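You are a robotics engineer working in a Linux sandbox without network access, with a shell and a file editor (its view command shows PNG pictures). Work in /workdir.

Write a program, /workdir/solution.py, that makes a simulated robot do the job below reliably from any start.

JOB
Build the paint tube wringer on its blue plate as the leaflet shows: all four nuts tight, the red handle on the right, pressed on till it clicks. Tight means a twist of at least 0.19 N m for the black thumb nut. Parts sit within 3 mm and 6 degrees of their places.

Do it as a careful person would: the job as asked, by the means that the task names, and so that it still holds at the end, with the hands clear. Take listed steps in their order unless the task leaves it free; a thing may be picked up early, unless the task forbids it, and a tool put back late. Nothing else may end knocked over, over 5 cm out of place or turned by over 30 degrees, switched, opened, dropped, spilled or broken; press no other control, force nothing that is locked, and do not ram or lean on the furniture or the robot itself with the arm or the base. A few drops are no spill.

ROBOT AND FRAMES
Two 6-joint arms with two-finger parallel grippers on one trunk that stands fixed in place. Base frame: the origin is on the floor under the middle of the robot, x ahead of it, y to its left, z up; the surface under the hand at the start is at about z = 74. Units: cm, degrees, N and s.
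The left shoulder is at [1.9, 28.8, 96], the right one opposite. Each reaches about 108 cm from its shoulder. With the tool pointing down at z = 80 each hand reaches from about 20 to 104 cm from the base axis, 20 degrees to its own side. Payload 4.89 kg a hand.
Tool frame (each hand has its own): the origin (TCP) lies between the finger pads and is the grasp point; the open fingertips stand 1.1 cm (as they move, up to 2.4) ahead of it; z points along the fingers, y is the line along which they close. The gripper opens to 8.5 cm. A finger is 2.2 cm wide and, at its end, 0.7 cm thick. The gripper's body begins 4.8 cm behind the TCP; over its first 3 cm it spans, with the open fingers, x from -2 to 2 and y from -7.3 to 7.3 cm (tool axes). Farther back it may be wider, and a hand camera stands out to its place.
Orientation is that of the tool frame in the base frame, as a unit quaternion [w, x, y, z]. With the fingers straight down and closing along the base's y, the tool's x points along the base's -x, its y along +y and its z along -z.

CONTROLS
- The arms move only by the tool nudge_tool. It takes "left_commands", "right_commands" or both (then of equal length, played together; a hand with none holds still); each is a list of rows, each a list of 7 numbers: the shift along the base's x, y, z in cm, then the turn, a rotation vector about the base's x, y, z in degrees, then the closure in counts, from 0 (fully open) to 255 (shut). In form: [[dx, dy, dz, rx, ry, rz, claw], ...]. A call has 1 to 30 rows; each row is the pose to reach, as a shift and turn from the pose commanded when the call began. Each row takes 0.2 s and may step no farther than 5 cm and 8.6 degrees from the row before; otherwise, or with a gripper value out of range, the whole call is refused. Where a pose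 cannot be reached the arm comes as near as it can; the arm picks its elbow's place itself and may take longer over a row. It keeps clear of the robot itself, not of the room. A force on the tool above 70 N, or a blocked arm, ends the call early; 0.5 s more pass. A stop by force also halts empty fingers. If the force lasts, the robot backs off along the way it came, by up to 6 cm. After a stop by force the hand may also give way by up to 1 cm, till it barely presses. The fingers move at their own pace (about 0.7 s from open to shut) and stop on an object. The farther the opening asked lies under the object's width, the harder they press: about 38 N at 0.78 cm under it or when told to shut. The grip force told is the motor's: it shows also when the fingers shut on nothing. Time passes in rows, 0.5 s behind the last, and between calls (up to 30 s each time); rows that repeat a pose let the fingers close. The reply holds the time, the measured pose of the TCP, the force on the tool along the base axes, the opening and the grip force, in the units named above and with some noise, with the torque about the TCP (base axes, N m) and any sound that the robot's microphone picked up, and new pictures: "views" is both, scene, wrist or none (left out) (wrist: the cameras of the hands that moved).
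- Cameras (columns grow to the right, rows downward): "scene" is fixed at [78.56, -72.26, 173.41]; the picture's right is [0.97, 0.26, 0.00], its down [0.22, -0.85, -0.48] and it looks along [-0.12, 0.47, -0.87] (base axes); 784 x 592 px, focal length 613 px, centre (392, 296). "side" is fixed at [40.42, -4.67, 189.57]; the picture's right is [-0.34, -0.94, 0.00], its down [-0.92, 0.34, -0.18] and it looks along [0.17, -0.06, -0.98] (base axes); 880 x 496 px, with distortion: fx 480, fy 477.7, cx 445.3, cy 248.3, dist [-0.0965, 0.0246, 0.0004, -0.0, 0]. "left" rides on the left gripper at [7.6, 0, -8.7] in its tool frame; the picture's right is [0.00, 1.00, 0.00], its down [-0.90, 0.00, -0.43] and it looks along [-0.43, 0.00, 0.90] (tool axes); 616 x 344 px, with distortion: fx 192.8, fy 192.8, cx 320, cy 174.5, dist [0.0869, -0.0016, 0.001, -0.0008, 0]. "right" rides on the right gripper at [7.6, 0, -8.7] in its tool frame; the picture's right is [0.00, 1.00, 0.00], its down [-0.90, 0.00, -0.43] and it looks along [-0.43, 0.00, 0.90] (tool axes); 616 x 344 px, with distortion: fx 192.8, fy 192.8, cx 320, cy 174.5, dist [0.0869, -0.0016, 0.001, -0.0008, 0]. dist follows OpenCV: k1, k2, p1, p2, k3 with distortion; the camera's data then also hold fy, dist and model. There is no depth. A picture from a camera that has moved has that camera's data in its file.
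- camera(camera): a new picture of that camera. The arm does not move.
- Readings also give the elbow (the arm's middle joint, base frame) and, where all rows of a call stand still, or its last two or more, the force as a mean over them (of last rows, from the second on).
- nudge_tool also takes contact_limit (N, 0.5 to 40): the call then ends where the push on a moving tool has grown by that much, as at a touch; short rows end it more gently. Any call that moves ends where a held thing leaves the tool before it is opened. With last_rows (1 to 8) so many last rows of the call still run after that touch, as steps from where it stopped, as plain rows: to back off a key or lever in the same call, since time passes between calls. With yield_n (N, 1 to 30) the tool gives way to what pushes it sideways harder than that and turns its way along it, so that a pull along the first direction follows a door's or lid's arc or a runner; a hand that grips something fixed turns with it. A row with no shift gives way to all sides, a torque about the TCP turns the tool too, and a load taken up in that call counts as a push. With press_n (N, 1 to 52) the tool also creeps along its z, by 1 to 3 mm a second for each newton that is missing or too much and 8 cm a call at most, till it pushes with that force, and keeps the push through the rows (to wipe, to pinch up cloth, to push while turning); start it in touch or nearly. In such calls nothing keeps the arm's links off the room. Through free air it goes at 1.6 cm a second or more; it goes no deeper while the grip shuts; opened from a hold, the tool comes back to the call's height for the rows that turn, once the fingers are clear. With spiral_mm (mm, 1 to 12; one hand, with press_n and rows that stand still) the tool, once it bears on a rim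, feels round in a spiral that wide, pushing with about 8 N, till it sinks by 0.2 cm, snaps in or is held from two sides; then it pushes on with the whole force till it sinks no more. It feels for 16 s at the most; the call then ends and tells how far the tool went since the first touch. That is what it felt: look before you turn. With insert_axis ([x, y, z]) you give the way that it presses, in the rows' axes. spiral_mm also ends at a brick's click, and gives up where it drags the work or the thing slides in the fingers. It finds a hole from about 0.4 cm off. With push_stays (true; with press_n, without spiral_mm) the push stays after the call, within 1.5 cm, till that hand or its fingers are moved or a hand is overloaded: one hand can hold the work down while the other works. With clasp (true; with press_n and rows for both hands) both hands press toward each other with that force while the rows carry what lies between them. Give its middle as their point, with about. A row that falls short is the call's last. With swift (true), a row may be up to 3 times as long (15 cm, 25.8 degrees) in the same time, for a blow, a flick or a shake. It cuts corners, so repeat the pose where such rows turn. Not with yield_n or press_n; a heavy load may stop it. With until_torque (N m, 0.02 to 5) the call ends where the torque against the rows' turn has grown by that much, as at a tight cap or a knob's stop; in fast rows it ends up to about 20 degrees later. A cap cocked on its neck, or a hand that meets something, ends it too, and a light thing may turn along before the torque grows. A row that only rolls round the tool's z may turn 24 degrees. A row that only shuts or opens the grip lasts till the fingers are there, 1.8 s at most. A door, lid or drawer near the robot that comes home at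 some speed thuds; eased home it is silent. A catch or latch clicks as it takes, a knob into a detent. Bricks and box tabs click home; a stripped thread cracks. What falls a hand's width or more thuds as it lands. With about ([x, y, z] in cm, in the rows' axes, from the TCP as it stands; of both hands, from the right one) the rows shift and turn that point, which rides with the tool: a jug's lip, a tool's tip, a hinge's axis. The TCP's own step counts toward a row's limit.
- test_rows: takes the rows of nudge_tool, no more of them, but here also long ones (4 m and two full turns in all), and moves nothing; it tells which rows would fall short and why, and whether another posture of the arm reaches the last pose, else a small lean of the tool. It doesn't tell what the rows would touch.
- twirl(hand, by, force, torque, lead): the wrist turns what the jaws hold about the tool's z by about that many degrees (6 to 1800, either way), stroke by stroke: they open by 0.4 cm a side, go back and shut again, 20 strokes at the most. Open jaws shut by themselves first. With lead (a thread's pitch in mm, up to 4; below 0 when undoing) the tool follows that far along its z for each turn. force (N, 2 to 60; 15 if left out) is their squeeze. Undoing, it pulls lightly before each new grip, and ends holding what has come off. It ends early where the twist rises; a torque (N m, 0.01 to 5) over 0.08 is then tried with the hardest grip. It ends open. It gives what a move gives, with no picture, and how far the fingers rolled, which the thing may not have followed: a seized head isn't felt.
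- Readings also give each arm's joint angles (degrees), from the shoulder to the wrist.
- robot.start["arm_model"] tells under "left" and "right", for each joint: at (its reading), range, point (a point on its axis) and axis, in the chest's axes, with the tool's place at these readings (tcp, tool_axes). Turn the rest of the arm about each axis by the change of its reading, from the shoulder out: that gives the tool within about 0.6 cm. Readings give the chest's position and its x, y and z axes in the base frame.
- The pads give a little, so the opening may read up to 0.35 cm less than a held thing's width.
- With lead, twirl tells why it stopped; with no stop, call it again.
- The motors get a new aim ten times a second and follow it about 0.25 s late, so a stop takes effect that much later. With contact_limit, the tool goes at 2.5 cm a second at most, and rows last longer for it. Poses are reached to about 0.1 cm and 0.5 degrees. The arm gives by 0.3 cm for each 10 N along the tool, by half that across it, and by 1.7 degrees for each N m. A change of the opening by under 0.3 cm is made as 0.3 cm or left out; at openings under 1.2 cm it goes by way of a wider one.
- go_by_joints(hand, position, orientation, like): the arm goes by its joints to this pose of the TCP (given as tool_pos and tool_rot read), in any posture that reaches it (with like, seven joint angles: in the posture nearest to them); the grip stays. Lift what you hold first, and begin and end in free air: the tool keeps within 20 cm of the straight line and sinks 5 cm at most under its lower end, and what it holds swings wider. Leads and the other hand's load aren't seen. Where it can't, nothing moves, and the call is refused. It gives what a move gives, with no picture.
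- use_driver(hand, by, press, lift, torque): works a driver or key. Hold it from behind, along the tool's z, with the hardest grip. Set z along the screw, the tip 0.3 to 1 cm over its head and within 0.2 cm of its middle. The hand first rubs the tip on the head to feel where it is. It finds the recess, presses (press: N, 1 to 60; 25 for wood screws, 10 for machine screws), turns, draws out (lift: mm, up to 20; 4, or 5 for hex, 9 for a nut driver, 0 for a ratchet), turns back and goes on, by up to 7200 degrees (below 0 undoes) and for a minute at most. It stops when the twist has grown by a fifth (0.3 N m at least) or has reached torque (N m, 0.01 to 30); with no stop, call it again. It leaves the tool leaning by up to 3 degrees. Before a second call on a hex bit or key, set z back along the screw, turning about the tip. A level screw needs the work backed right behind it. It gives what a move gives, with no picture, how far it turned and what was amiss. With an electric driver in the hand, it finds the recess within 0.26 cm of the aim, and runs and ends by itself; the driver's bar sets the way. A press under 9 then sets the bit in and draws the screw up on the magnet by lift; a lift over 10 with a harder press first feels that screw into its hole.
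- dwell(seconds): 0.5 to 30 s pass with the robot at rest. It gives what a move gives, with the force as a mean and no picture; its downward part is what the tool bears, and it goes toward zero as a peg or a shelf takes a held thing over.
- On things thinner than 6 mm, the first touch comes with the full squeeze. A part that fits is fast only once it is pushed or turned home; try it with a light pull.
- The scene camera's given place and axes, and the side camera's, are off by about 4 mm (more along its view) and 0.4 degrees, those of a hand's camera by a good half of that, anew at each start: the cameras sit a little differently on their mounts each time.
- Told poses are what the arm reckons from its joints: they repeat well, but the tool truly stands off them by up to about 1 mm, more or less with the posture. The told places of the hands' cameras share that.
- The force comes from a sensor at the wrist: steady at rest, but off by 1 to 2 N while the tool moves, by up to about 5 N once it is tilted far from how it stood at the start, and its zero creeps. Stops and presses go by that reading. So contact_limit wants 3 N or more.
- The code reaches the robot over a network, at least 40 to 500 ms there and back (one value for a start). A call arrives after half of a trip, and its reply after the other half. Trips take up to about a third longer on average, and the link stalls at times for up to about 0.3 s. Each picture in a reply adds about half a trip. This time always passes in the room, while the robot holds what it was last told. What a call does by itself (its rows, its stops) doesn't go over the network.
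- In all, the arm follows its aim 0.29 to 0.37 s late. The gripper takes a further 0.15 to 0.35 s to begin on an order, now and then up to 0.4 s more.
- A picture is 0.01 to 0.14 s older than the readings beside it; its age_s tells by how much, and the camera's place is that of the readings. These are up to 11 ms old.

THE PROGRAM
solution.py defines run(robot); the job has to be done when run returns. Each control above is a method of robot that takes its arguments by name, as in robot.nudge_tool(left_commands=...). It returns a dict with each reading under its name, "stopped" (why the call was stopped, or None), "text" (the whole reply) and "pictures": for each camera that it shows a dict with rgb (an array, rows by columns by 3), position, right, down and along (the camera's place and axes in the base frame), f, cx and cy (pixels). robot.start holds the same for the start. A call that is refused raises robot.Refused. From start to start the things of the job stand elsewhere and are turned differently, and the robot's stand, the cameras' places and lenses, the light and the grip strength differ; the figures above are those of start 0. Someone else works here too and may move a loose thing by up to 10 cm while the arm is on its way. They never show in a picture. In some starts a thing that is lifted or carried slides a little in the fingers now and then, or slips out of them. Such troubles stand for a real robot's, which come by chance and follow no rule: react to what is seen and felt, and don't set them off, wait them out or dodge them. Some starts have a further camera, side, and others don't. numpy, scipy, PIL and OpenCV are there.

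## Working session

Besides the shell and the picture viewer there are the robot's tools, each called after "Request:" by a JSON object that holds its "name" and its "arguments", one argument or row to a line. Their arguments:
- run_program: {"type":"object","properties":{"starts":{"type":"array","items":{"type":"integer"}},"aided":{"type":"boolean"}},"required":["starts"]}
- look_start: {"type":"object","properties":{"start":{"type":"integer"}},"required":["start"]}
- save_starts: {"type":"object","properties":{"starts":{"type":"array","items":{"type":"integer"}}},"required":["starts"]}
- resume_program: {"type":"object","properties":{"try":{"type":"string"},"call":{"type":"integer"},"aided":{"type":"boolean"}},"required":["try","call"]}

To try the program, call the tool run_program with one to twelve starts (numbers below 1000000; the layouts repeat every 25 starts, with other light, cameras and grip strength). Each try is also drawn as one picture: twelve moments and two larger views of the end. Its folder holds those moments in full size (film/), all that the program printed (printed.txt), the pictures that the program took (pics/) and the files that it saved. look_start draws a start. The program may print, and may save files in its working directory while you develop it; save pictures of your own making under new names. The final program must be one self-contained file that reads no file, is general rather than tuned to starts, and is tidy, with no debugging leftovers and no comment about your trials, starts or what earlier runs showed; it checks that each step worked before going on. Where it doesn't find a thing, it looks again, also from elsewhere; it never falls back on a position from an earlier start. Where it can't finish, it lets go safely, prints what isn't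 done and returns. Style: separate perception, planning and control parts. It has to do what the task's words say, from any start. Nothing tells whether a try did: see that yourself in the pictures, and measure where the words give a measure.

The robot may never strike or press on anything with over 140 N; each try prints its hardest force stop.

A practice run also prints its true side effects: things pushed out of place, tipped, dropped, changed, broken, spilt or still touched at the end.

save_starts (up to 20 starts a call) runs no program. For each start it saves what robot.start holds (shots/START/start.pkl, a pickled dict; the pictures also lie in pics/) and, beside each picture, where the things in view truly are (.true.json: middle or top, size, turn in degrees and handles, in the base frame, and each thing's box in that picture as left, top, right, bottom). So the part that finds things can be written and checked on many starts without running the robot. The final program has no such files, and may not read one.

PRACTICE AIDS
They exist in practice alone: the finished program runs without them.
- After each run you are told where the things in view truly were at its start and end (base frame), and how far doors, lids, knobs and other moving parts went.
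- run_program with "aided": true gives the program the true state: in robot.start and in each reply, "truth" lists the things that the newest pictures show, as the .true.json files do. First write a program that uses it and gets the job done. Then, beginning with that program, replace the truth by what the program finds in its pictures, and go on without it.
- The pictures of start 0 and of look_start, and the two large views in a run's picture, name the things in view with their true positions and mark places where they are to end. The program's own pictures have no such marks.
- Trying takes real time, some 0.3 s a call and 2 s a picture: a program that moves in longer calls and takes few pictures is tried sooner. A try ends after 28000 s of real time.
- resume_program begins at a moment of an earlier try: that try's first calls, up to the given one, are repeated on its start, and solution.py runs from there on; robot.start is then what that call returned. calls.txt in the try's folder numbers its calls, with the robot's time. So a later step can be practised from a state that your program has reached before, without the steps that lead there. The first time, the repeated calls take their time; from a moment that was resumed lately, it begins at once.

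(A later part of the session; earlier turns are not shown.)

```bash
cd /workdir && cat src/c_perception.py
```

```text
# ======================================================================================
# Perception
# ======================================================================================

class View:
    """A picture with its camera; for a hand's camera also the tool's pose and opening."""

    def __init__(self, picture, camera, tool=None, opening=None):
        self.picture, self.camera, self.tool, self.opening = picture, camera, tool, opening
        self.rgb = picture["rgb"]
        self.focal = np.array([picture["f"], picture.get("fy", picture["f"])])
        self.centre = np.array([picture["cx"], picture["cy"]])
        self.distortion = np.array(picture.get("dist", np.zeros(5)), float)
        self.size = np.array(self.rgb.shape[1::-1])

    @staticmethod
    def told_camera(picture):
        axes = np.column_stack([picture["right"], picture["down"], picture["along"]])
        return pose(picture["position"], Rotation.from_matrix(axes).as_matrix())

    @classmethod
    def from_hand(cls, picture, position, mount, opening):
        tool = pose(position, (cls.told_camera(picture) @ inverse(CAMERA_MOUNT))[:3, :3])
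        return cls(picture, tool @ mount, tool, opening)

    def remounted(self, mount):
        """The same view, given a better estimate of the camera's place on its hand."""
        return View(self.picture, self.tool @ mount, self.tool, self.opening)

    @property
    def eye(self):
        return self.camera[:3, 3]

    def _distort(self, flat):
        k1, k2, p1, p2, k3 = self.distortion
        x, y = flat[..., 0], flat[..., 1]
        r2 = x * x + y * y
        gain = 1 + r2 * (k1 + r2 * (k2 + r2 * k3)) + 2 * p1 * y + 2 * p2 * x
        return np.stack([x * gain + p2 * r2, y * gain + p1 * r2], -1)

    def pixels(self, local):
        """Where points given in the camera's frame show."""
        flat = local[..., :2] / np.maximum(local[..., 2:], 0.01)
        return self._distort(np.clip(flat, -2, 2)) * self.focal + self.centre

    def project(self, points):
        return self.pixels(apply(inverse(self.camera), points))

    def rays(self, pixels):
        flat = wanted = (np.asarray(pixels, float) - self.centre) / self.focal
        for _ in range(25):
            flat = flat + 0.7 * (wanted - self._distort(flat))
        return unit(np.insert(flat, 2, 1.0, axis=-1)) @ self.camera[:3, :3].T

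    def at_height(self, pixels, height):
        rays = self.rays(pixels)
        return self.eye + rays * (height - self.eye[2]) / np.minimum(rays[..., 2:], -1e-3)

    def outline(self, pieces, margin=None):
        """A mask of the pixels that convex pieces cover, and the window that it stands for.

        The window is the whole picture or, with a margin, the pieces' surroundings.
        """
        pixels = self.project(np.vstack(pieces))
        low, high = np.zeros(2, int), self.size
        if margin is not None:
            low = np.clip(pixels.min(0).astype(int) - margin, 0, self.size - 1)
            high = np.clip(pixels.max(0).astype(int) + margin + 2, low + 1, self.size)
        mask = np.zeros((high - low)[::-1], np.uint8)
        pixels = np.round((pixels - low) * 16).astype(np.int32)
        for piece in np.split(pixels, np.cumsum([len(piece) for piece in pieces[:-1]], dtype=int)):
            cv2.fillConvexPoly(mask, cv2.convexHull(piece), 1, shift=4)
        return mask, np.s_[low[1]:high[1], low[0]:high[0]]

    def scale(self, point):
        """Pixels per cm at a point."""
        return self.focal[0] / max((point - self.eye) @ self.camera[:3, 2], 1.0)

    @cached_property
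    def smooth(self):
        return cv2.GaussianBlur(self.rgb.astype(np.float32), (0, 0), 0.6)

    @cached_property
    def hidden(self):
        """A mask of the pixels that the fingers cover."""
        if self.tool is None:
            return np.zeros(self.size[::-1], np.uint8)
        mask, _ = self.outline(finger_solid(round(self.opening, 1)).placed(self.tool))
        mask[-22:] = 1
        return cv2.dilate(mask, np.ones((5, 5), np.uint8))

    @cached_property
    def colours(self):
        """For each colour, how well each pixel has it (0 to 1), judged against the green table."""
        log = np.log(self.smooth + 6)
        red, blue, light = log[..., 0] - log[..., 1], log[..., 2] - log[..., 1], log.mean(-1)
        free = self.hidden == 0
        table = free & (light > 4.2) & (abs(red + 0.12) < 0.17) & (abs(blue + 0.12) < 0.17)
        if table.sum() > 100:
            table &= red + blue < np.percentile((red + blue)[table], 5) + 0.06
            red, blue, light = (layer - np.median(layer[table]) for layer in (red, blue, light))
        plain = rise(red, 0.27, 0.2) * rise(red, -0.12, -0.05) * rise(abs(blue - 0.04), 0.22, 0.15)
        neutral = plain * rise(red + blue, 0.06, 0.12)
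        maps = {
            "table": rise(np.hypot(red, blue), 0.07, 0.04) * rise(light, -0.9, -0.7),
            "grey": neutral * rise(light, -0.62, -0.45),
            "black": np.maximum(neutral * rise(light, -0.4, -0.55), plain * rise(light, -0.7, -0.9)),
            "yellow": rise(blue, -0.33, -0.48) * rise(red, 0.1, 0.18),
            "red": rise(red, 0.55, 0.75) * rise(blue, -0.45, -0.3),
            "wood": rise(red, 0.14, 0.22) * rise(blue, -0.06, -0.13),
            "blue": rise(blue - red, 0.12, 0.25),
        }
        return {name: (layer * free).astype(np.float32) for name, layer in maps.items()}

    def behind(self, things, height):
        """The view with those parts of the things hidden too that rise above a height."""
        pieces = [np.maximum(piece, (-np.inf, -np.inf, height))
                  for thing in things for piece in thing.pieces if piece[:, 2].max() > height]
        if not pieces:
            return self
        view = copy.copy(self)
        view.hidden = self.hidden | cv2.dilate(self.outline(pieces)[0], np.ones((3, 3)))
        view.colours = {name: layer * (view.hidden == 0) for name, layer in self.colours.items()}
        return view

    def shows(self, pixels, margin=4):
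        """Which of these places lie in the picture and are not hidden."""
        inside = ((pixels >= margin) & (pixels < self.size - margin)).all(-1)
        return inside & (sample(self.hidden, pixels, cv2.INTER_NEAREST) == 0)

    def nearest_edges(self, pixels, normals, reach):
        """For each pixel, the offset to the best edge along its normal, and its strength."""
        steps = np.arange(-reach - 1, reach + 1.01, 0.5)
        lines = pixels[:, None] + steps[:, None] * normals[:, None]
        along = normals[:, None, ::-1] * (1, -1)
        profile = sum(sample(self.smooth, lines + k * along, cv2.INTER_CUBIC) for k in (-1, 0, 1))
        slope = np.linalg.norm(profile[:, 2:] - profile[:, :-2], axis=-1) / 3
        before, here, after, steps = slope[:, :-2], slope[:, 1:-1], slope[:, 2:], steps[2:-2]
        peaks = (here >= before) & (here > after)
        merit = peaks * np.sqrt(here) * np.exp(-0.5 * (steps / (0.8 * reach)) ** 2)
        best = np.arange(len(pixels)), merit.argmax(1)
        bend = np.minimum(before[best] - 2 * here[best] + after[best], -1e-6)
        offsets = steps[best[1]] + np.clip(0.25 * (before[best] - after[best]) / bend, -0.5, 0.5)
        return offsets, here[best] * peaks[best]


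def rise(values, start, end):
    return np.clip((values - start) / (end - start), 0, 1)


def sample(image, pixels, interpolation=cv2.INTER_LINEAR):
    """The image's values at an array of pixels."""
    shape = pixels.shape[:-1] + image.shape[2:]
    if pixels.size == 0:
        return np.zeros(shape, image.dtype)
    grid = pixels.reshape(len(pixels), -1, 2).astype(np.float32)
    return cv2.remap(image, grid, None, interpolation).reshape(shape)


# ---- Fitting solids to the edges in pictures ----

FAINT_EDGE, CLEAR_EDGE = 5, 25


def seen_edges(view, solid, local):
    """The solid's edge points that the view shows, with their pixels and normals there.

    local is the solid's pose in the camera's frame.
    """
    points, tangents = solid.visible_edges(inverse(local)[:3, 3])
    pixels = view.pixels(apply(local, points))
    along = unit(view.pixels(apply(local, points + 0.01 * tangents)) - pixels)
    shown = view.shows(pixels)
    return points[shown], pixels[shown], along[shown, ::-1] * (1, -1)


def align(sightings, spread, reaches=(4, 2.5, 1.5, 1.5)):
    """The parameters that bring solids onto the edges in their pictures.

    sightings(parameters) lists the arguments of seen_edges for each solid and view; spread
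    tells how far from zero each parameter is expected to be.
    """
    spread = np.asarray(spread, float)
    value = np.zeros(len(spread))
    for reach in reaches:
        trials = [sightings(value + 1e-3 * step) for step in np.eye(len(spread))]
        rows = []
        for index, (view, solid, local) in enumerate(sightings(value)):
            points, pixels, normals = seen_edges(view, solid, local)
            if len(points):
                offsets, strength = view.nearest_edges(pixels, normals, reach)
                slopes = [((view.pixels(apply(trial[index][2], points)) - pixels) * normals).sum(1)
                          for trial in trials]
                weights = np.minimum(strength / CLEAR_EDGE, 1) * (strength > FAINT_EDGE)
                rows.append(np.c_[np.transpose(slopes) / 1e-3, offsets, weights])
        if not rows:
            break
        rows = np.vstack(rows)
        slopes, offsets, weights = rows[:, :-2], rows[:, -2], rows[:, -1]
        step = np.zeros(len(spread))
        for scale in np.geomspace(reach, 0.2 * reach, 8):
            trust = weights ** 2 / (1 + ((offsets - slopes @ step) / scale) ** 2)
            step = np.linalg.solve(slopes.T * trust @ slopes + np.diag(spread ** -2),
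                                   slopes.T * trust @ offsets - value / spread ** 2)
        value = value + step
    return value


def fit(views, solid, place, spread, axes=np.eye(3), **options):
    """The solid's pose, refined; spread is given along and about the columns of axes."""
    def moved(step):
        return nudged(place, np.r_[axes @ step[:3], axes @ step[3:]])

    def sightings(step):
        return [(view, solid, inverse(view.camera) @ moved(step)) for view in views]

    return moved(align(sightings, np.maximum(spread, 1e-5), **options))


def edge_hits(views, solid, place):
    """For each visible point of the solid's edges, how well it lies on an edge of the picture."""
    hits = [np.zeros(0)]
    for view in views:
        points, pixels, normals = seen_edges(view, solid, inverse(view.camera) @ place)
        if len(points):
            offsets, strength = view.nearest_edges(pixels, normals, 2)
            hits.append(np.exp(-0.5 * (offsets / 0.7) ** 2) * np.clip(strength / 12, 0, 1) ** 2)
    return np.concatenate(hits)


def calibrate(views, plate, doubt):
    """The camera's place on its hand and the plate's pose, from views of the plate and the pads.

    doubt tells how far off the plate may be along x, y and z and in its turn.
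    """
    def unpack(values):
        mount = CAMERA_MOUNT @ pose(values[:3], turn(values[3:6]))
        return mount, nudged(plate, np.r_[values[6:9], 0, 0, values[9]])

    def sightings(values):
        mount, place = unpack(values)
        return [(unmasked, pads, inverse(mount))] + [
            (view, PLATE_MARKS, inverse(view.tool @ mount) @ place) for view in views]

    pads, unmasked = pad_solid(views[0].opening), View(views[0].picture, views[0].camera)
    return unpack(align(sightings, [0.3] * 3 + [0.4] * 3 + list(doubt), (6, 4, 3, 2, 1.5, 1.5)))


# ---- Finding things by colour and outline ----

def patches(kind, place):
    """The colours by which a thing is known, each with the convex pieces that show it."""
    pieces = kind.solid.placed(place)
    if kind is CHEEK:  # its sides mirror the table
        return [("grey", [np.c_[p[:, :2], np.full(len(p), p[:, 2].max())] for p in pieces])]
    if kind is GOLD:
        ends = [cylinder(0.42, 1, *span, sides=8) for span in ((-8.4, -4.1), (4.1, 6.7))]
        return [("yellow", pieces[:1]), ("grey", [apply(place, end) for end in ends])]
    if kind in (PLATE, BOARD):
        return [(kind.colour, pieces[:1])]
    return [(kind.colour, pieces)]


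def colour_match(view, kind, place, slide=0):
    """How well the view has the thing's colour within its outline and not around it (up to 1).

    The outline may slide by some cm; the thing's pose for the best match is given too.
    None stands for a thing that the view doesn't show.
    """
    scale = view.scale(place[:3, 3])
    ring, slide = int(np.clip(0.5 * scale, 2, 6)), int(slide * scale)
    total = area = shown = 0
    for colour, pieces in patches(kind, place):
        inside, window = view.outline(pieces, ring + slide)
        if min(inside.shape) < 3:
            return None, place
        kernel = 2 * inside.astype(np.float32) - cv2.dilate(inside, np.ones((2 * ring + 1,) * 2))
        layer = cv2.copyMakeBorder(view.colours[colour][window], *[slide] * 4, cv2.BORDER_CONSTANT)
        total = total + cv2.matchTemplate(layer, kernel, cv2.TM_CCORR)
        area += inside.sum()
        shown += (inside > view.hidden[window]).sum()
    framed = abs(view.project(apply(place, kind.solid.corners)) / view.size - 0.5).max(1) < 0.5
    if shown < 0.5 * area or area < 12 or framed.mean() < 0.85:
        return None, place
    if slide:
        row, column = np.unravel_index(total.argmax(), total.shape)
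        middle = np.vstack(patches(kind, place)[0][1]).mean(0)
        moved = view.at_height(view.project(middle) + (column - slide, row - slide), middle[2])
        place = shifted(place, moved - middle)
    return total.max() / shown, place


def blobs(view, kind, place):
    """Where the kind's colour shows in blobs that could be a thing lying as at place."""
    pieces = patches(kind, place)[0][1]
    middle = np.vstack(pieces).mean(0)
    size = cv2.contourArea(cv2.convexHull(np.vstack(pieces)[:, :2].astype(np.float32)))
    mask = (view.colours[kind.colour] > 0.5).astype(np.uint8)
    _, _, stats, centres = cv2.connectedComponentsWithStats(mask)
    keep = np.flatnonzero(stats[1:, cv2.CC_STAT_AREA] >= 10) + 1
    points = view.at_height(centres[keep], middle[2])
    for point, area in zip(points, stats[keep, cv2.CC_STAT_AREA]):
        if in_work_area(point) and 0.15 < area / view.scale(point) ** 2 / size < 6:
            yield point


def in_work_area(point):
    return 35 < point[0] < 120 and -85 < point[1] < 55


def guesses(view, kind, rests, level, wanted):
    """Rough poses of things of a kind in one view, at places that `wanted` accepts."""
    half_turn = any(np.allclose(symmetry, HALF_TURNS[2]) for symmetry in kind.symmetries)
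    step = np.clip(40 / kind.solid.radius, 6, 15)
    found = []
    for rest in rests:
        lying = pose((0, 0, level + kind.height(rest)), rest)
        yaws = np.arange(0, 180 if half_turn and abs(rest[2, 2]) > 0.9 else 360, step)
        if kind is NUT and abs(rest[2, 2]) > 0.9:
            yaws = [0]
        for point in filter(wanted, blobs(view, kind, lying)):
            slide = 3.0 if kind is CHEEK else 0.4 + 0.25 * kind.solid.radius
            tries = [colour_match(view, kind, pose((*point[:2], 0), turn(yaw * Z)) @ lying, slide)
                     for yaw in yaws]
            scores = np.array([score or 0 for score, _ in tries])
            peaks = (scores >= np.roll(scores, 1)) & (scores >= np.roll(scores, -1))
            for index in sorted(np.flatnonzero(peaks), key=lambda i: -scores[i])[:4]:
                if scores[index] > max(0.3, scores.max() - 0.12):
                    found.append(Thing(kind, tries[index][1], scores[index]))
    return found


def colour_score(views, kind, place):
    return np.mean([colour_match(view, kind, place)[0] or 0 for view in views])


def best_views(views, thing, count=3):
    shown = [view for view in views if colour_match(view, thing.kind, thing.place)[0] is not None]
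    return sorted(shown, key=lambda view: thing.apart(view.eye))[:count]


def edge_solid(kind):
    return PLATE_MARKS if kind is PLATE else kind.solid


def rated(views, kind, place):
    """The thing, scored by how well the views bear it out in colour and edges."""
    views = best_views(views, Thing(kind, place), len(views))
    if not views:
        return Thing(kind, place, 0.0, 0.0)
    colour = max(colour_score(views, kind, place), 0)
    hits = edge_hits(views, edge_solid(kind), place)
    return Thing(kind, place, np.sqrt(colour * hits.sum() / max(len(hits), 40)),
                 np.sqrt(colour) * (hits - 0.35).sum())


def climb(views, kind, place, steps):
    """The pose, moved by such steps and parts of them to where the views have its colour best."""
    best = colour_score(views, kind, place)
    for share in (1, 1, 0.5, 0.25):
        for step in share * np.diag(steps)[np.flatnonzero(steps)]:
            for trial in (nudged(place, step), nudged(place, -step)):
                if (score := colour_score(views, kind, trial)) > best:
                    best, place = score, trial
                    break
    return place


def alike(a, b, distance, angle):
    """Whether two things lie so nearly the same way."""
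    if a.kind is not b.kind or a.apart(b.position) > distance:
        return False
    axis = a.kind.round_about
    return any(angle > (turn_between(twin, b.place) if axis is None else
                        angle_between(twin[:3, :3] @ axis, b.place[:3, :3] @ axis))
               for twin in a.kind.alike(a.place))


def overlap(a, b):
    """Whether two things cover much of each other, seen from above."""
    hulls = [cv2.convexHull(apply(thing.place, thing.kind.solid.corners)[:, :2].astype(np.float32))
             for thing in (a, b)]
    return cv2.intersectConvexConvex(*hulls)[0] > 0.35 * min(map(cv2.contourArea, hulls))


def spot(views, kinds, table, wanted=in_work_area, tumbled=False):
    """Things of these kinds that the views show, the surest first."""
    rough = [(guess, view) for kind in kinds for view in views
             for guess in guesses(view, kind, kind.rests if tumbled else kind.rests[:1],
                                  table + (0.3 if tumbled else kind.stored_at), wanted)]
    tried, found = [], []
    for guess, view in sorted(rough, key=lambda pair: pair[0].apart(pair[1].eye)):
        if any(alike(guess, other, 0.7, 20) for other in tried + found):
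            continue
        tried.append(guess)
        kind, near = guess.kind, best_views(views, guess) or [view]
        place = guess.place
        loose = 0.4 if tumbled or kind is NUT else 0
        if loose:
            place = at_best_height(near, guess, view.eye, (-0.6, 4.5 if tumbled else 0.9))
        if colour_score(near, kind, place) > 0.2:
            place = climb(near, kind, place, [0.3, 0.3, loose, 0, 0, 15 / kind.solid.radius])
            place = fit(near, edge_solid(kind), place, [0.5, 0.5, loose + 0.05, 0, 0, 8],
                        reaches=(3, 2, 1.5))
            found.append(rated(near, kind, place))
    surest = []
    for thing in sorted(found, key=lambda thing: -thing.score - 0.02 * thing.kind.solid.radius):
        if thing.score > 0.25 and not any(overlap(thing, other) for other in surest):
            surest.append(thing)
    return sorted(surest, key=lambda thing: -thing.score)


def at_best_height(views, thing, eye, span):
    """The thing's pose, moved along the line of sight from the eye to where all views agree."""
    sight = (thing.position - eye) / (thing.position - eye)[2]
    places = [shifted(thing.place, lift * sight) for lift in sorted(np.arange(*span, 0.3), key=abs)]
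    return max(places, key=lambda place: colour_score(views, thing.kind, place))


# ---- Looking closely at one thing ----

def refined(views, kind, place):
    """The thing at the nearest pose that fits the views; level, unless it clearly leans."""
    def fitted(start, lean):
        start = climb(views, kind, start, [0.25, 0.25, 0.25, lean, lean, swivel])
        place = fit(views, kind.solid, start, [0.3, 0.3, 0.3, lean, lean, swivel])
        return rated(views, kind, place)

    swivel = min(20 / kind.solid.radius, 8)
    level = kind.levelled(place, within=3)
    leaning = fitted(place, swivel)
    if level is None:
        level = kind.levelled(leaning.place, within=1.5 * swivel)
    if level is None:
        return leaning
    level = fitted(level, 0)
    return leaning if leaning.evidence > 1.1 * level.evidence else level


def attitudes(kind):
    """Rotations spread over all the ways that a thing of the kind can lie."""
    height = np.linspace(0.99, -0.99, 100)
    around = np.arange(100) * np.pi * (3 - np.sqrt(5))
    directions = np.c_[np.cos(around), np.sin(around), height / np.sqrt(1 - height ** 2)]
    if kind.round_about is not None:
        return [swing(kind.round_about, direction) for direction in directions]
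    return [turn(yaw * Z) @ swing(direction, Z) for direction in directions[::2]
            for yaw in range(0, 360, 20)]


def likeliest(views, kind, places, count):
    """Of many rough poses, the few unlike ones that the views' colours favour."""
    chosen = []
    for place in sorted(places, key=lambda place: -colour_score(views, kind, place)):
        if not any(alike(Thing(kind, place), Thing(kind, other), 1, 25) for other in chosen):
            chosen.append(place)
        if len(chosen) == count:
            break
    return chosen


def locate(views, guess):
    """The exact pose of a thing that two close views show about where it is guessed.

    It is tried as guessed, lying in each of its ways, and leaning in any way.
    """
    kind = guess.kind
    first = refined(views, kind, guess.place)
    middle = first.position
    tries = [place for rest in kind.rests for place in likeliest(
        views, kind, [pose(middle, turn(yaw * Z) @ rest) for yaw in range(0, 360, 15)], 3)]
    tries += likeliest(views, kind, [pose(middle, rotation) for rotation in attitudes(kind)], 8)
    return max([first] + [refined(views, kind, place) for place in tries],
               key=lambda thing: thing.evidence)


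# ---- What is known of the table ----

class Floor:
    """A map of the table top: where it is bare, and how high unknown things may stand on it.

    Large things, such as the leaflet and the wall, are taken to rise steeply from their foot.
    """

    CELL, CORNER, SHAPE = 0.5, np.array([35, -85]), np.array([180, 290])
    BARE, WOOD, FOREIGN, COVERED, UNSEEN = range(5)

    def __init__(self, level):
        self.level = level
        corners = np.moveaxis(np.indices(self.SHAPE), 0, -1) * self.CELL + self.CORNER
        self.points = np.insert(corners, 2, level, axis=-1)
        self.cells = np.full(self.SHAPE, self.UNSEEN, np.uint8)
        self.large, self.heights = np.zeros(self.SHAPE, bool), np.zeros(self.SHAPE)

    def update(self, views, things):
        seen = np.min([self._cells_in(view, things) for view in views], axis=0)
        kept = (seen == self.UNSEEN) | (seen == self.COVERED) & (self.large | (self.cells == self.BARE))
        self.cells = np.where(kept, self.cells, seen)
        foreign = self.cells == self.FOREIGN
        dense = cv2.blur(foreign + 0.5 * (self.cells == self.WOOD), (41, 13)) > 0.8
        large = ~opened(~foreign, (7, 21)) & (cv2.dilate(np.uint8(dense), np.ones((13, 41))) > 0)
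        self.large = large & (np.cumsum(self.cells == self.BARE, axis=0) > 40)
        widened = cv2.dilate(np.uint8(self.large), np.ones((5, 5)))
        self.heights = np.max([0.8 * opened(self.cells == self.WOOD, (3, 3)),
                               3.5 * opened(foreign, (3, 3)),
                               2.1 * self.CELL * np.cumsum(widened, axis=0)], axis=0)

    def _cells_in(self, view, things):
        known, _ = view.outline([piece for thing in things for piece in thing.pieces])
        known = cv2.dilate(known, np.ones((7, 7))) > 0
        picture = np.select([view.colours["table"] > 0.5, known, view.colours["wood"] > 0.5],
                            [self.BARE, self.COVERED, self.WOOD], self.FOREIGN).astype(np.uint8)
        pixels = view.project(self.points)
        shown = view.shows(pixels) & (unit(self.points - view.eye)[..., 2] < -0.4)
        return np.where(shown, sample(picture, pixels, cv2.INTER_NEAREST), self.UNSEEN)

    def at(self, layer, points):
        index = np.clip(np.round((points[..., :2] - self.CORNER) / self.CELL), 0, self.SHAPE - 1)
        return layer[tuple(np.moveaxis(index.astype(int), -1, 0))]


def opened(mask, size):
    """The mask without its specks."""
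    return cv2.morphologyEx(mask.astype(np.uint8), cv2.MORPH_OPEN, np.ones(size)) > 0


class Bench:
    """All that is known to stand on the table."""

    def __init__(self, plate):
        self.plate, self.level = plate, plate.position[2]
        self.fixed, self.loose, self.mistaken = [plate], [], []
        self.floor = Floor(self.level)

    @property
    def things(self):
        return self.fixed + self.loose

    @property
    def headroom(self):
        """A height that clears every loose part, wherever it may have been put meanwhile."""
        tops = [piece[:, 2].max() for thing in self.loose for piece in thing.pieces]
        return max(tops + [self.level + 4]) + 1.2

    def missing(self, kind):
        return kind.count - sum(thing.kind is kind for thing in self.things)

    def take_stock(self, views):
        """Enter the board, the parts and the rollers' cradle."""
        self.floor.update(views, self.fixed)
        self.fixed += [board for board in spot(views, [BOARD], self.level) if board.score > 0.5][:1]
        self.admit(spot(views, PARTS, self.level))
        rollers = [thing for thing in self.loose if thing.kind in (SILVER, GOLD)]
        if len(rollers) == 2 and abs(rollers[0].apart(rollers[1].position) - 5.7) < 0.7:
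            middle = (rollers[0].position + rollers[1].position) / 2
            self.fixed.append(Thing(CRADLE, pose((*middle[:2], self.level), rollers[0].place[:3, :3])))
        self.floor.update(views, self.things)

    def search(self, views, kind):
        """Enter parts of a kind that are missing, however they lie."""
        self.admit(spot(views, [kind], self.level, tumbled=True))
        self.floor.update(views, self.things)

    def admit(self, sighted):
        """Enter the likeliest of the sighted parts, as far as such parts are missing."""
        for thing in sorted(sighted, key=self.promise, reverse=True):
            known = any(other.kind.solid.distance(apply(inverse(other.place), thing.position)) < 0.1
                        or alike(thing, other, 1.2, 180) for other in self.things + self.mistaken)
            if self.missing(thing.kind) > 0 and self.promise(thing) > 0.25 and not known:
                self.loose.append(thing)

    def promise(self, thing):
        """A sighting's score, less for one far off or on the leaflet."""
        around = thing.position[:2] + circle(2.5, sides=8)
        odd = thing.apart(self.plate.position) > 50 or self.floor.at(self.floor.large, around).any()
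        return thing.score - 0.3 * odd

    def others(self, thing):
        return [other for other in self.things if other is not thing]

    def unmasked(self, views, thing):
        """The views without what hides the thing in them."""
        return [view.behind(self.others(thing), thing.position[2] + 0.3) for view in views]

    def clearance(self, shapes, without=None, far=2.0):
        """How near the shapes come to the table or to anything on it (`far` at most)."""
        least = far
        for solid, place in shapes:
            points = apply(place, solid.probes)
            ground = self.level + self.floor.at(self.floor.heights, points)
            least = min(least, (points[:, 2] - ground).min() + 0.15)
            low, high = points.min(0) - far, points.max(0) + far
            for thing in self.others(without):
                other = thing.kind.solid
                if np.linalg.norm(np.clip(thing.position, low, high) - thing.position) < other.radius:
                    local = inverse(thing.place) @ place
                    least = min(least, other.gap(apply(local, solid.probes), far),
                                solid.gap(apply(inverse(local), other.probes), far))
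        return least

    def free_spots(self, room):
        """Points of bare table with so much room around them."""
        free = (self.floor.heights == 0) & (self.floor.cells < Floor.COVERED)
        free = (~opened(~free, (2, 2))).astype(np.uint8)
        for thing in self.things:
            cells = (np.vstack(thing.pieces)[:, :2] - Floor.CORNER) / Floor.CELL
            cv2.fillConvexPoly(free, cv2.convexHull(cells[:, ::-1].astype(np.int32)), 0)
        roomy = cv2.distanceTransform(free, cv2.DIST_L2, 5) * Floor.CELL > room
        return self.floor.points[::4, ::4][roomy[::4, ::4]]
```

```bash
cd /workdir && cat src/d_planning.py src/e_control.py
```

```text
# ======================================================================================
# Planning
# ======================================================================================

STANDOFF = 4.0
STEEPEST = 62


class Trouble(Exception):
    """A step did not go as planned."""


def hand_pose(position, yaw=0.0, pointing=-Z):
    """A tool pose: turned by yaw about the vertical, then swung to point as asked."""
    return pose(position, swing(-Z, pointing) @ turn(yaw * Z) @ DOWN)


def backed(tool, distance=STANDOFF):
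    return tool @ pose(-distance * Z)


def lean(tool):
    return angle_between(tool[:3, 2], -Z)


class Reach:
    """Which tool poses an arm can take, and how its wrist gets from one to another."""

    def __init__(self, start, side):
        model = start["arm_model"][side]
        points = np.array(model["point"]) + start["chest position"]
        across, wrist_axis = np.array(model["axis"])[[1, 6]]
        tcp = np.array(model["tcp"]) + start["chest position"]
        wrist = points[6] + wrist_axis * ((points[5] - points[6]) @ wrist_axis)
        self.pivot = points[0]
        self.offset = (wrist - self.pivot) @ across
        self.hand, self.forehand = np.linalg.norm(wrist - [tcp, points[5]], axis=1)
        self.stretch = sum(np.linalg.norm(np.cross(b - a, across))
                           for a, b in ((points[1], points[3]), (points[3], points[4])))

    def _wrist(self, tool):
        """The wrist's place from the pivot, the normal of the arm's plane, and the way back."""
        wrist = tool[:3, 3] - self.hand * tool[:3, 2] - self.pivot
        span = max(np.hypot(*wrist[:2]), abs(self.offset))
        across = turn((heading(wrist) - np.degrees(np.arcsin(self.offset / span))) * Z) @ Y
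        return wrist, across, unit(np.cross(across, tool[:3, 2]))

    def wrist_frame(self, tool):
        """The pose of WRIST_JOINTS."""
        wrist, across, back = self._wrist(tool)
        inward = -np.sign(self.offset) * across
        return pose(wrist + self.pivot, np.column_stack([inward, back, np.cross(inward, back)]))

    def posture(self, tool):
        """How far the elbow is from straight (cm), and the turn of the last joint."""
        wrist, across, back = self._wrist(tool)
        spare = self.stretch - np.linalg.norm(np.cross(wrist + self.forehand * back, across))
        return spare, heading(back @ tool[:3, :2])

    def allows(self, *tools, slack=1.0):
        return all(slack < spare < self.stretch - 25 and abs(twist) < 172 - 5 * slack
                   for spare, twist in map(self.posture, tools))

    def drawn_in(self, tool):
        """The pose, moved toward the arm's pivot as far as is needed to reach it."""
        inward = unit((self.pivot - tool[:3, 3]) * (1, 1, 0))
        for _ in range(20):
            if self.posture(tool)[0] < 1.0:
                tool = shifted(tool, inward)
        return tool

    def yaw(self, tool):
        """The yaw of hand_pose, counted the way that the last joint can turn."""
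        upright = swing(tool[:3, 2], -Z) @ tool[:3, :3] @ DOWN
        guess = heading(tool[:3, 3] - self.pivot) + self.posture(tool)[1]
        return guess + wrapped(heading(upright[:, 0]) - guess)

    def line(self, start, end, shift_step, turn_step):
        """Poses from start to end, no farther apart than the steps."""
        yaws = np.array([self.yaw(start), self.yaw(end)])
        angle = abs(yaws[1] - yaws[0]) + 1.1 * angle_between(start[:3, 2], end[:3, 2])
        length = np.linalg.norm(end[:3, 3] - start[:3, 3])
        count = int(np.ceil(max(length / shift_step, angle / turn_step, 1)))
        poses = []
        for share in np.arange(1, count + 1) / count:
            between = (1 - share) * start + share * end
            poses.append(hand_pose(between[:3, 3], yaws @ (1 - share, share), between[:3, 2]))
        return poses


@dataclass(eq=False)
class Grasp:
    """A way to hold a part. `held` is the part's pose in the tool's frame."""

    kind: Kind
    held: np.ndarray
    width: float
    opening: float
    fit_for_seat: bool

    def tool(self, place):
        return place @ inverse(self.held)


def grasps(thing):
    """The ways to pinch a thing, each with the tool's pose, the best first."""
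    kind, found = thing.kind, []
    place = unrolled(thing)
    for twin, site, sign in itertools.product(kind.alike(place), kind.sites, SIDES):
        for roll, pitch in itertools.product(site.rolls, range(0, 360, 10)):
            frame = twin if site.axis is None else twin @ pose(rotation=turn(roll * site.axis))
            closing = sign * site.across
            pointing = turn(pitch * site.across) @ (X if site.across is Z else -Z)
            slant = angle_between(frame[:3, :3] @ pointing, -Z)
            if slant > STEEPEST:
                continue
            rotation = np.column_stack([np.cross(closing, pointing), closing, pointing])
            straight = site is kind.sites[0] and pitch == 0
            deepest, least = (kind.depth, kind.depth - 0.3) if straight else (0.75, kind.shallowest)
            for depth, gap in itertools.product(np.arange(deepest, least - 0.01, -0.15), (1.2, 0.7)):
                grip = pose(site.point + (depth - tip_ahead(site.width)) * pointing, rotation)
                cost = (angle_between(pointing, -Z) + 0.5 * slant + 30 * (deepest - depth)
                        + 15 * (1.2 - gap) + 8 * kind.sites.index(site))
                opening = round(min(site.width + gap, WIDEST), 1)
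                found.append((cost, Grasp(kind, inverse(grip), site.width, opening, straight),
                              frame @ grip))
    return sorted(found, key=lambda entry: entry[0])


def unrolled(thing):
    """The thing's pose; a round one is rolled so that its line of closing is level."""
    kind, rotation = thing.kind, thing.place[:3, :3]
    if kind.round_about is None:
        return thing.place
    level = np.cross(Z + 0.001 * X, rotation @ kind.round_about)
    across = rotation @ kind.sites[0].across
    roll = np.degrees(np.arctan2(np.cross(across, level) @ rotation @ kind.round_about,
                                 across @ level))
    return thing.place @ pose(rotation=turn(roll * kind.round_about))


class Planner:
    """Plans the moves of one arm among the things on the bench."""

    def __init__(self, bench, reach):
        self.bench, self.reach = bench, reach

    def shapes(self, tool, opening, grasp=None):
        shapes = [(finger_solid(round(opening, 1)), tool), (WRIST, tool),
                  (WRIST_JOINTS, self.reach.wrist_frame(tool))]
        return shapes + ([(grasp.kind.solid, tool @ grasp.held)] if grasp else [])

    def clearance(self, tool, opening, grasp=None, without=None):
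        return self.bench.clearance(self.shapes(tool, opening, grasp), without)

    def lowest(self, tool, opening, grasp=None):
        return min(apply(place, solid.corners)[:, 2].min()
                   for solid, place in self.shapes(tool, opening, grasp))

    def route(self, start, goal, opening, grasp=None):
        """Poses that lead clear of everything to the goal: up, across and down."""
        ends = (start, goal)
        height = max(start[2, 3], goal[2, 3])
        if np.linalg.norm(start[:2, 3] - goal[:2, 3]) > 8:
            hang = max(end[2, 3] - self.lowest(end, opening, grasp) for end in ends)
            height = max(height, self.bench.headroom + hang)
        margins = [min(0.8, self.clearance(end, opening, grasp) - 0.15) for end in ends]
        for front, lift in itertools.product((np.inf, self.bench.plate.position[0]), (0, 2, 4, 7, 11)):
            up, over = (self.reach.drawn_in(pose((min(end[0, 3], front), end[1, 3], height + lift),
                                                 end[:3, :3])) for end in ends)
            legs = [(start, up, margins[0]), (up, over, 1.0), (over, goal, margins[1])]
            if all(self.reach.allows(tool, slack=0.2)
                   and self.clearance(tool, opening, grasp) > margin
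                   for a, b, margin in legs for tool in self.reach.line(a, b, 2.0, 12)):
                return up, over, goal
        raise Trouble("there is no clear way for the arm")

    def viewpoints(self, thing, now):
        """Two poses from which the hand's camera sees the thing closely, from different sides."""
        outward = heading(thing.position - self.reach.pivot)
        for slant, distance in itertools.product((0, 15, 30, 45), (8, 10.5, 13, 16)):
            pointing = turn(outward * Z) @ turn(-slant * Y) @ -Z
            tools = {yaw: hand_pose(thing.position - distance * pointing, outward + yaw, pointing)
                     for yaw in range(-150, 151, 30)}
            costs = {yaw: 400 * self._hidden_share(thing, tool) for yaw, tool in tools.items()
                     if self.reach.allows(tool) and self.clearance(tool, WIDEST) > 1.5
                     and self.lowest(tool, WIDEST) > self.bench.headroom - 0.5}
            pairs = [(a, b) for a in costs for b in costs if 90 <= abs(a - b) <= 150]
            if pairs:
                a, b = min(pairs, key=lambda pair: costs[pair[0]] + costs[pair[1]]
                           + abs(abs(pair[0] - pair[1]) - 120) + 0.3 * abs(pair[1])
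                           + 0.2 * abs(self.reach.yaw(now) - outward - pair[0]))
                return tools[a], tools[b]
        raise Trouble(f"the camera cannot get near the {thing.kind.name}")

    def _hidden_share(self, thing, tool):
        eye = apply(tool, CAMERA_MOUNT[:3, 3])
        points = apply(thing.place, 0.8 * thing.kind.solid.probes[::3])
        hidden = np.zeros(len(points), bool)
        for other in self.bench.others(thing):
            if other.apart(thing.position) < other.kind.solid.radius + 12:
                local = inverse(other.place)
                hidden |= other.kind.solid.hides(apply(local, points), apply(local, eye))
        return hidden.mean()

    def can_take(self, thing, grasp, tool, margin):
        return (self.reach.allows(tool, shifted(tool, 2 * Z), backed(tool))
                and self.clearance(tool, grasp.width, without=thing) > margin
                and all(self.clearance(backed(tool, back), grasp.opening) > margin
                        for back in (0, 2, STANDOFF)))

    def grasp_for_seat(self, thing):
        """A grasp by which the thing can go straight into its seat, and the tool's pose."""
        options = [(cost + 0.02 * abs(self.reach.posture(tool)[1]), grasp, tool)
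                   for cost, grasp, tool in grasps(thing) if grasp.fit_for_seat]
        for margin in (0.34, 0.22):
            for _, grasp, tool in sorted(options, key=lambda option: option[0]):
                if self.can_take(thing, grasp, tool, margin):
                    return grasp, tool
        return None

    def grasp_to_shift(self, thing):
        """A grasp by which the thing can be set down handier: upright or more nearly so."""
        kind, options = thing.kind, grasps(thing)
        for rest, margin in itertools.product(kind.rests, (0.34, 0.22)):
            if kind.tilt(rest) > max(1, kind.tilt(thing.place) - 30):
                break
            for _, grasp, tool in options:
                if (lean(grasp.tool(pose(rotation=rest))) < STEEPEST
                        and self.can_take(thing, grasp, tool, margin)
                        and self.set_down_pose(grasp, tool, [rest]) is not None):
                    return replace(grasp, fit_for_seat=False), tool
        return None

    def set_down_pose(self, grasp, now, rests):
        """A tool pose that stands the held part on bare table, handy to the plate."""
        kind, plate = grasp.kind, self.bench.plate.position
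        spots = self.bench.free_spots(kind.solid.radius + 4.5)
        spots = spots[(spots[:, 0] < plate[0] + 2) & (np.linalg.norm(spots - plate, axis=1) < 35)]
        ways = np.linalg.norm(spots - now[:3, 3], axis=1) + 2 * np.linalg.norm(spots - plate, axis=1)
        apart = []
        for point in spots[np.argsort(ways)]:
            if len(apart) < 8 and all(np.linalg.norm(point - other) > 5 for other in apart):
                apart.append(point)
        for rest, point in itertools.product(rests, apart):
            tools = [grasp.tool(pose(point + kind.height(rest) * Z, turn(yaw * Z) @ rest))
                     for yaw in range(0, 360, 30)]
            for tool in sorted(tools, key=lambda tool: abs(self.reach.yaw(tool) - self.reach.yaw(now))):
                if (lean(tool) < STEEPEST
                        and self.reach.allows(tool, shifted(tool, 3 * Z), backed(tool), slack=3)
                        and self.clearance(tool, grasp.width) > 0.15
                        and self.clearance(shifted(tool, 3 * Z), WIDEST, grasp) > 1):
                    return tool
        return None

    def seat_pose(self, grasp, seat, now):
        """The tool's pose when the held part is in its seat."""
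        tools = [grasp.tool(twin) for twin in grasp.kind.alike(seat)]
        tools = [tool for tool in tools if lean(tool) < 25 and self.reach.allows(tool)]
        if not tools:
            raise Trouble(f"the seat of the {grasp.kind.name} is out of reach")
        return min(tools, key=lambda tool: abs(self.reach.posture(tool)[1])
                   + 0.2 * abs(self.reach.yaw(tool) - self.reach.yaw(now)))


# ======================================================================================
# Control
# ======================================================================================

class Trouble(Exception):
    """A step did not go as planned."""


class Arm:
    """One arm with its gripper and camera. Every move starts from the measured pose."""

    ROWS, ROW_SHIFT, ROW_TURN = 30, 4.5, 8.0

    def __init__(self, robot, side):
        self.robot, self.side = robot, side
        self.reach = Reach(robot.start, side)
        self.mount = CAMERA_MOUNT
        self.claw = 0
        self.read(robot.start)

    def read(self, reply):
        w, *xyz = reply[f"{self.side}_tool_rot"]
        self.tool = pose(reply[f"{self.side}_tool_pos"], Rotation.from_quat([*xyz, w]).as_matrix())
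        self.opening = reply[f"{self.side}_opening"]
        self.force = np.array(reply[f"{self.side}_ft_force"])
        self.reply = reply
        return reply

    def look(self):
        picture = self.play([self.tool], views="wrist")["pictures"][self.side]
        return View.from_hand(picture, self.tool[:3, 3], self.mount, self.opening)

    def play(self, poses, **options):
        """One call whose rows are these poses."""
        rows = [[*map(float, target[:3, 3] - self.tool[:3, 3]),
                 *map(float, turn_vector(target[:3, :3] @ self.tool[:3, :3].T)), self.claw]
                for target in poses]
        return self.read(self.robot.nudge_tool(**{f"{self.side}_commands": rows}, **options))

    def move(self, *targets, pace=1.0, opening=None):
        """Go through the poses on straight lines, in free air."""
        if opening is not None:
            self.claw = claw_for(opening)
        rows = []
        for start, end in zip((self.tool, *targets), targets):
            rows += self.reach.line(start, end, self.ROW_SHIFT * pace, self.ROW_TURN)
        rows.append(rows[-1])
        while rows:
            count = 1
            while count < min(len(rows), self.ROWS) and turn_between(self.tool, rows[count]) < 165:
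                count += 1
            reply = self.play(rows[:count])
            if reply["stopped"] or np.linalg.norm(self.tool[:3, 3] - rows[count - 1][:3, 3]) > 1.5:
                raise Trouble(f"the {self.side} arm fell short ({reply['stopped']})")
            rows = rows[count:]

    def settle(self, target, within=0.02):
        """Go to the pose, and take up what is left of the arm's error."""
        self.move(target)
        for _ in range(3):
            if (np.linalg.norm(self.tool[:2, 3] - target[:2, 3]) < within
                    and turn_between(self.tool, target) < 0.25):
                return
            self.move(target)

    def feel(self, shift, limit, step=0.4, **options):
        """Go straight until the push has grown by the limit; tells whether it did."""
        count = int(np.clip(np.ceil(np.linalg.norm(shift) / step), 1, self.ROWS))
        rows = [shifted(self.tool, np.asarray(shift) * k / count) for k in range(1, count + 1)]
        return bool(self.play(rows, contact_limit=limit, **options)["stopped"])

    def grip(self, opening):
        self.claw = claw_for(opening)
        self.play([self.tool])
        return self.opening


def claw_for(opening):
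    return int(round(255 * np.clip(1 - opening / WIDEST, 0, 1)))
```

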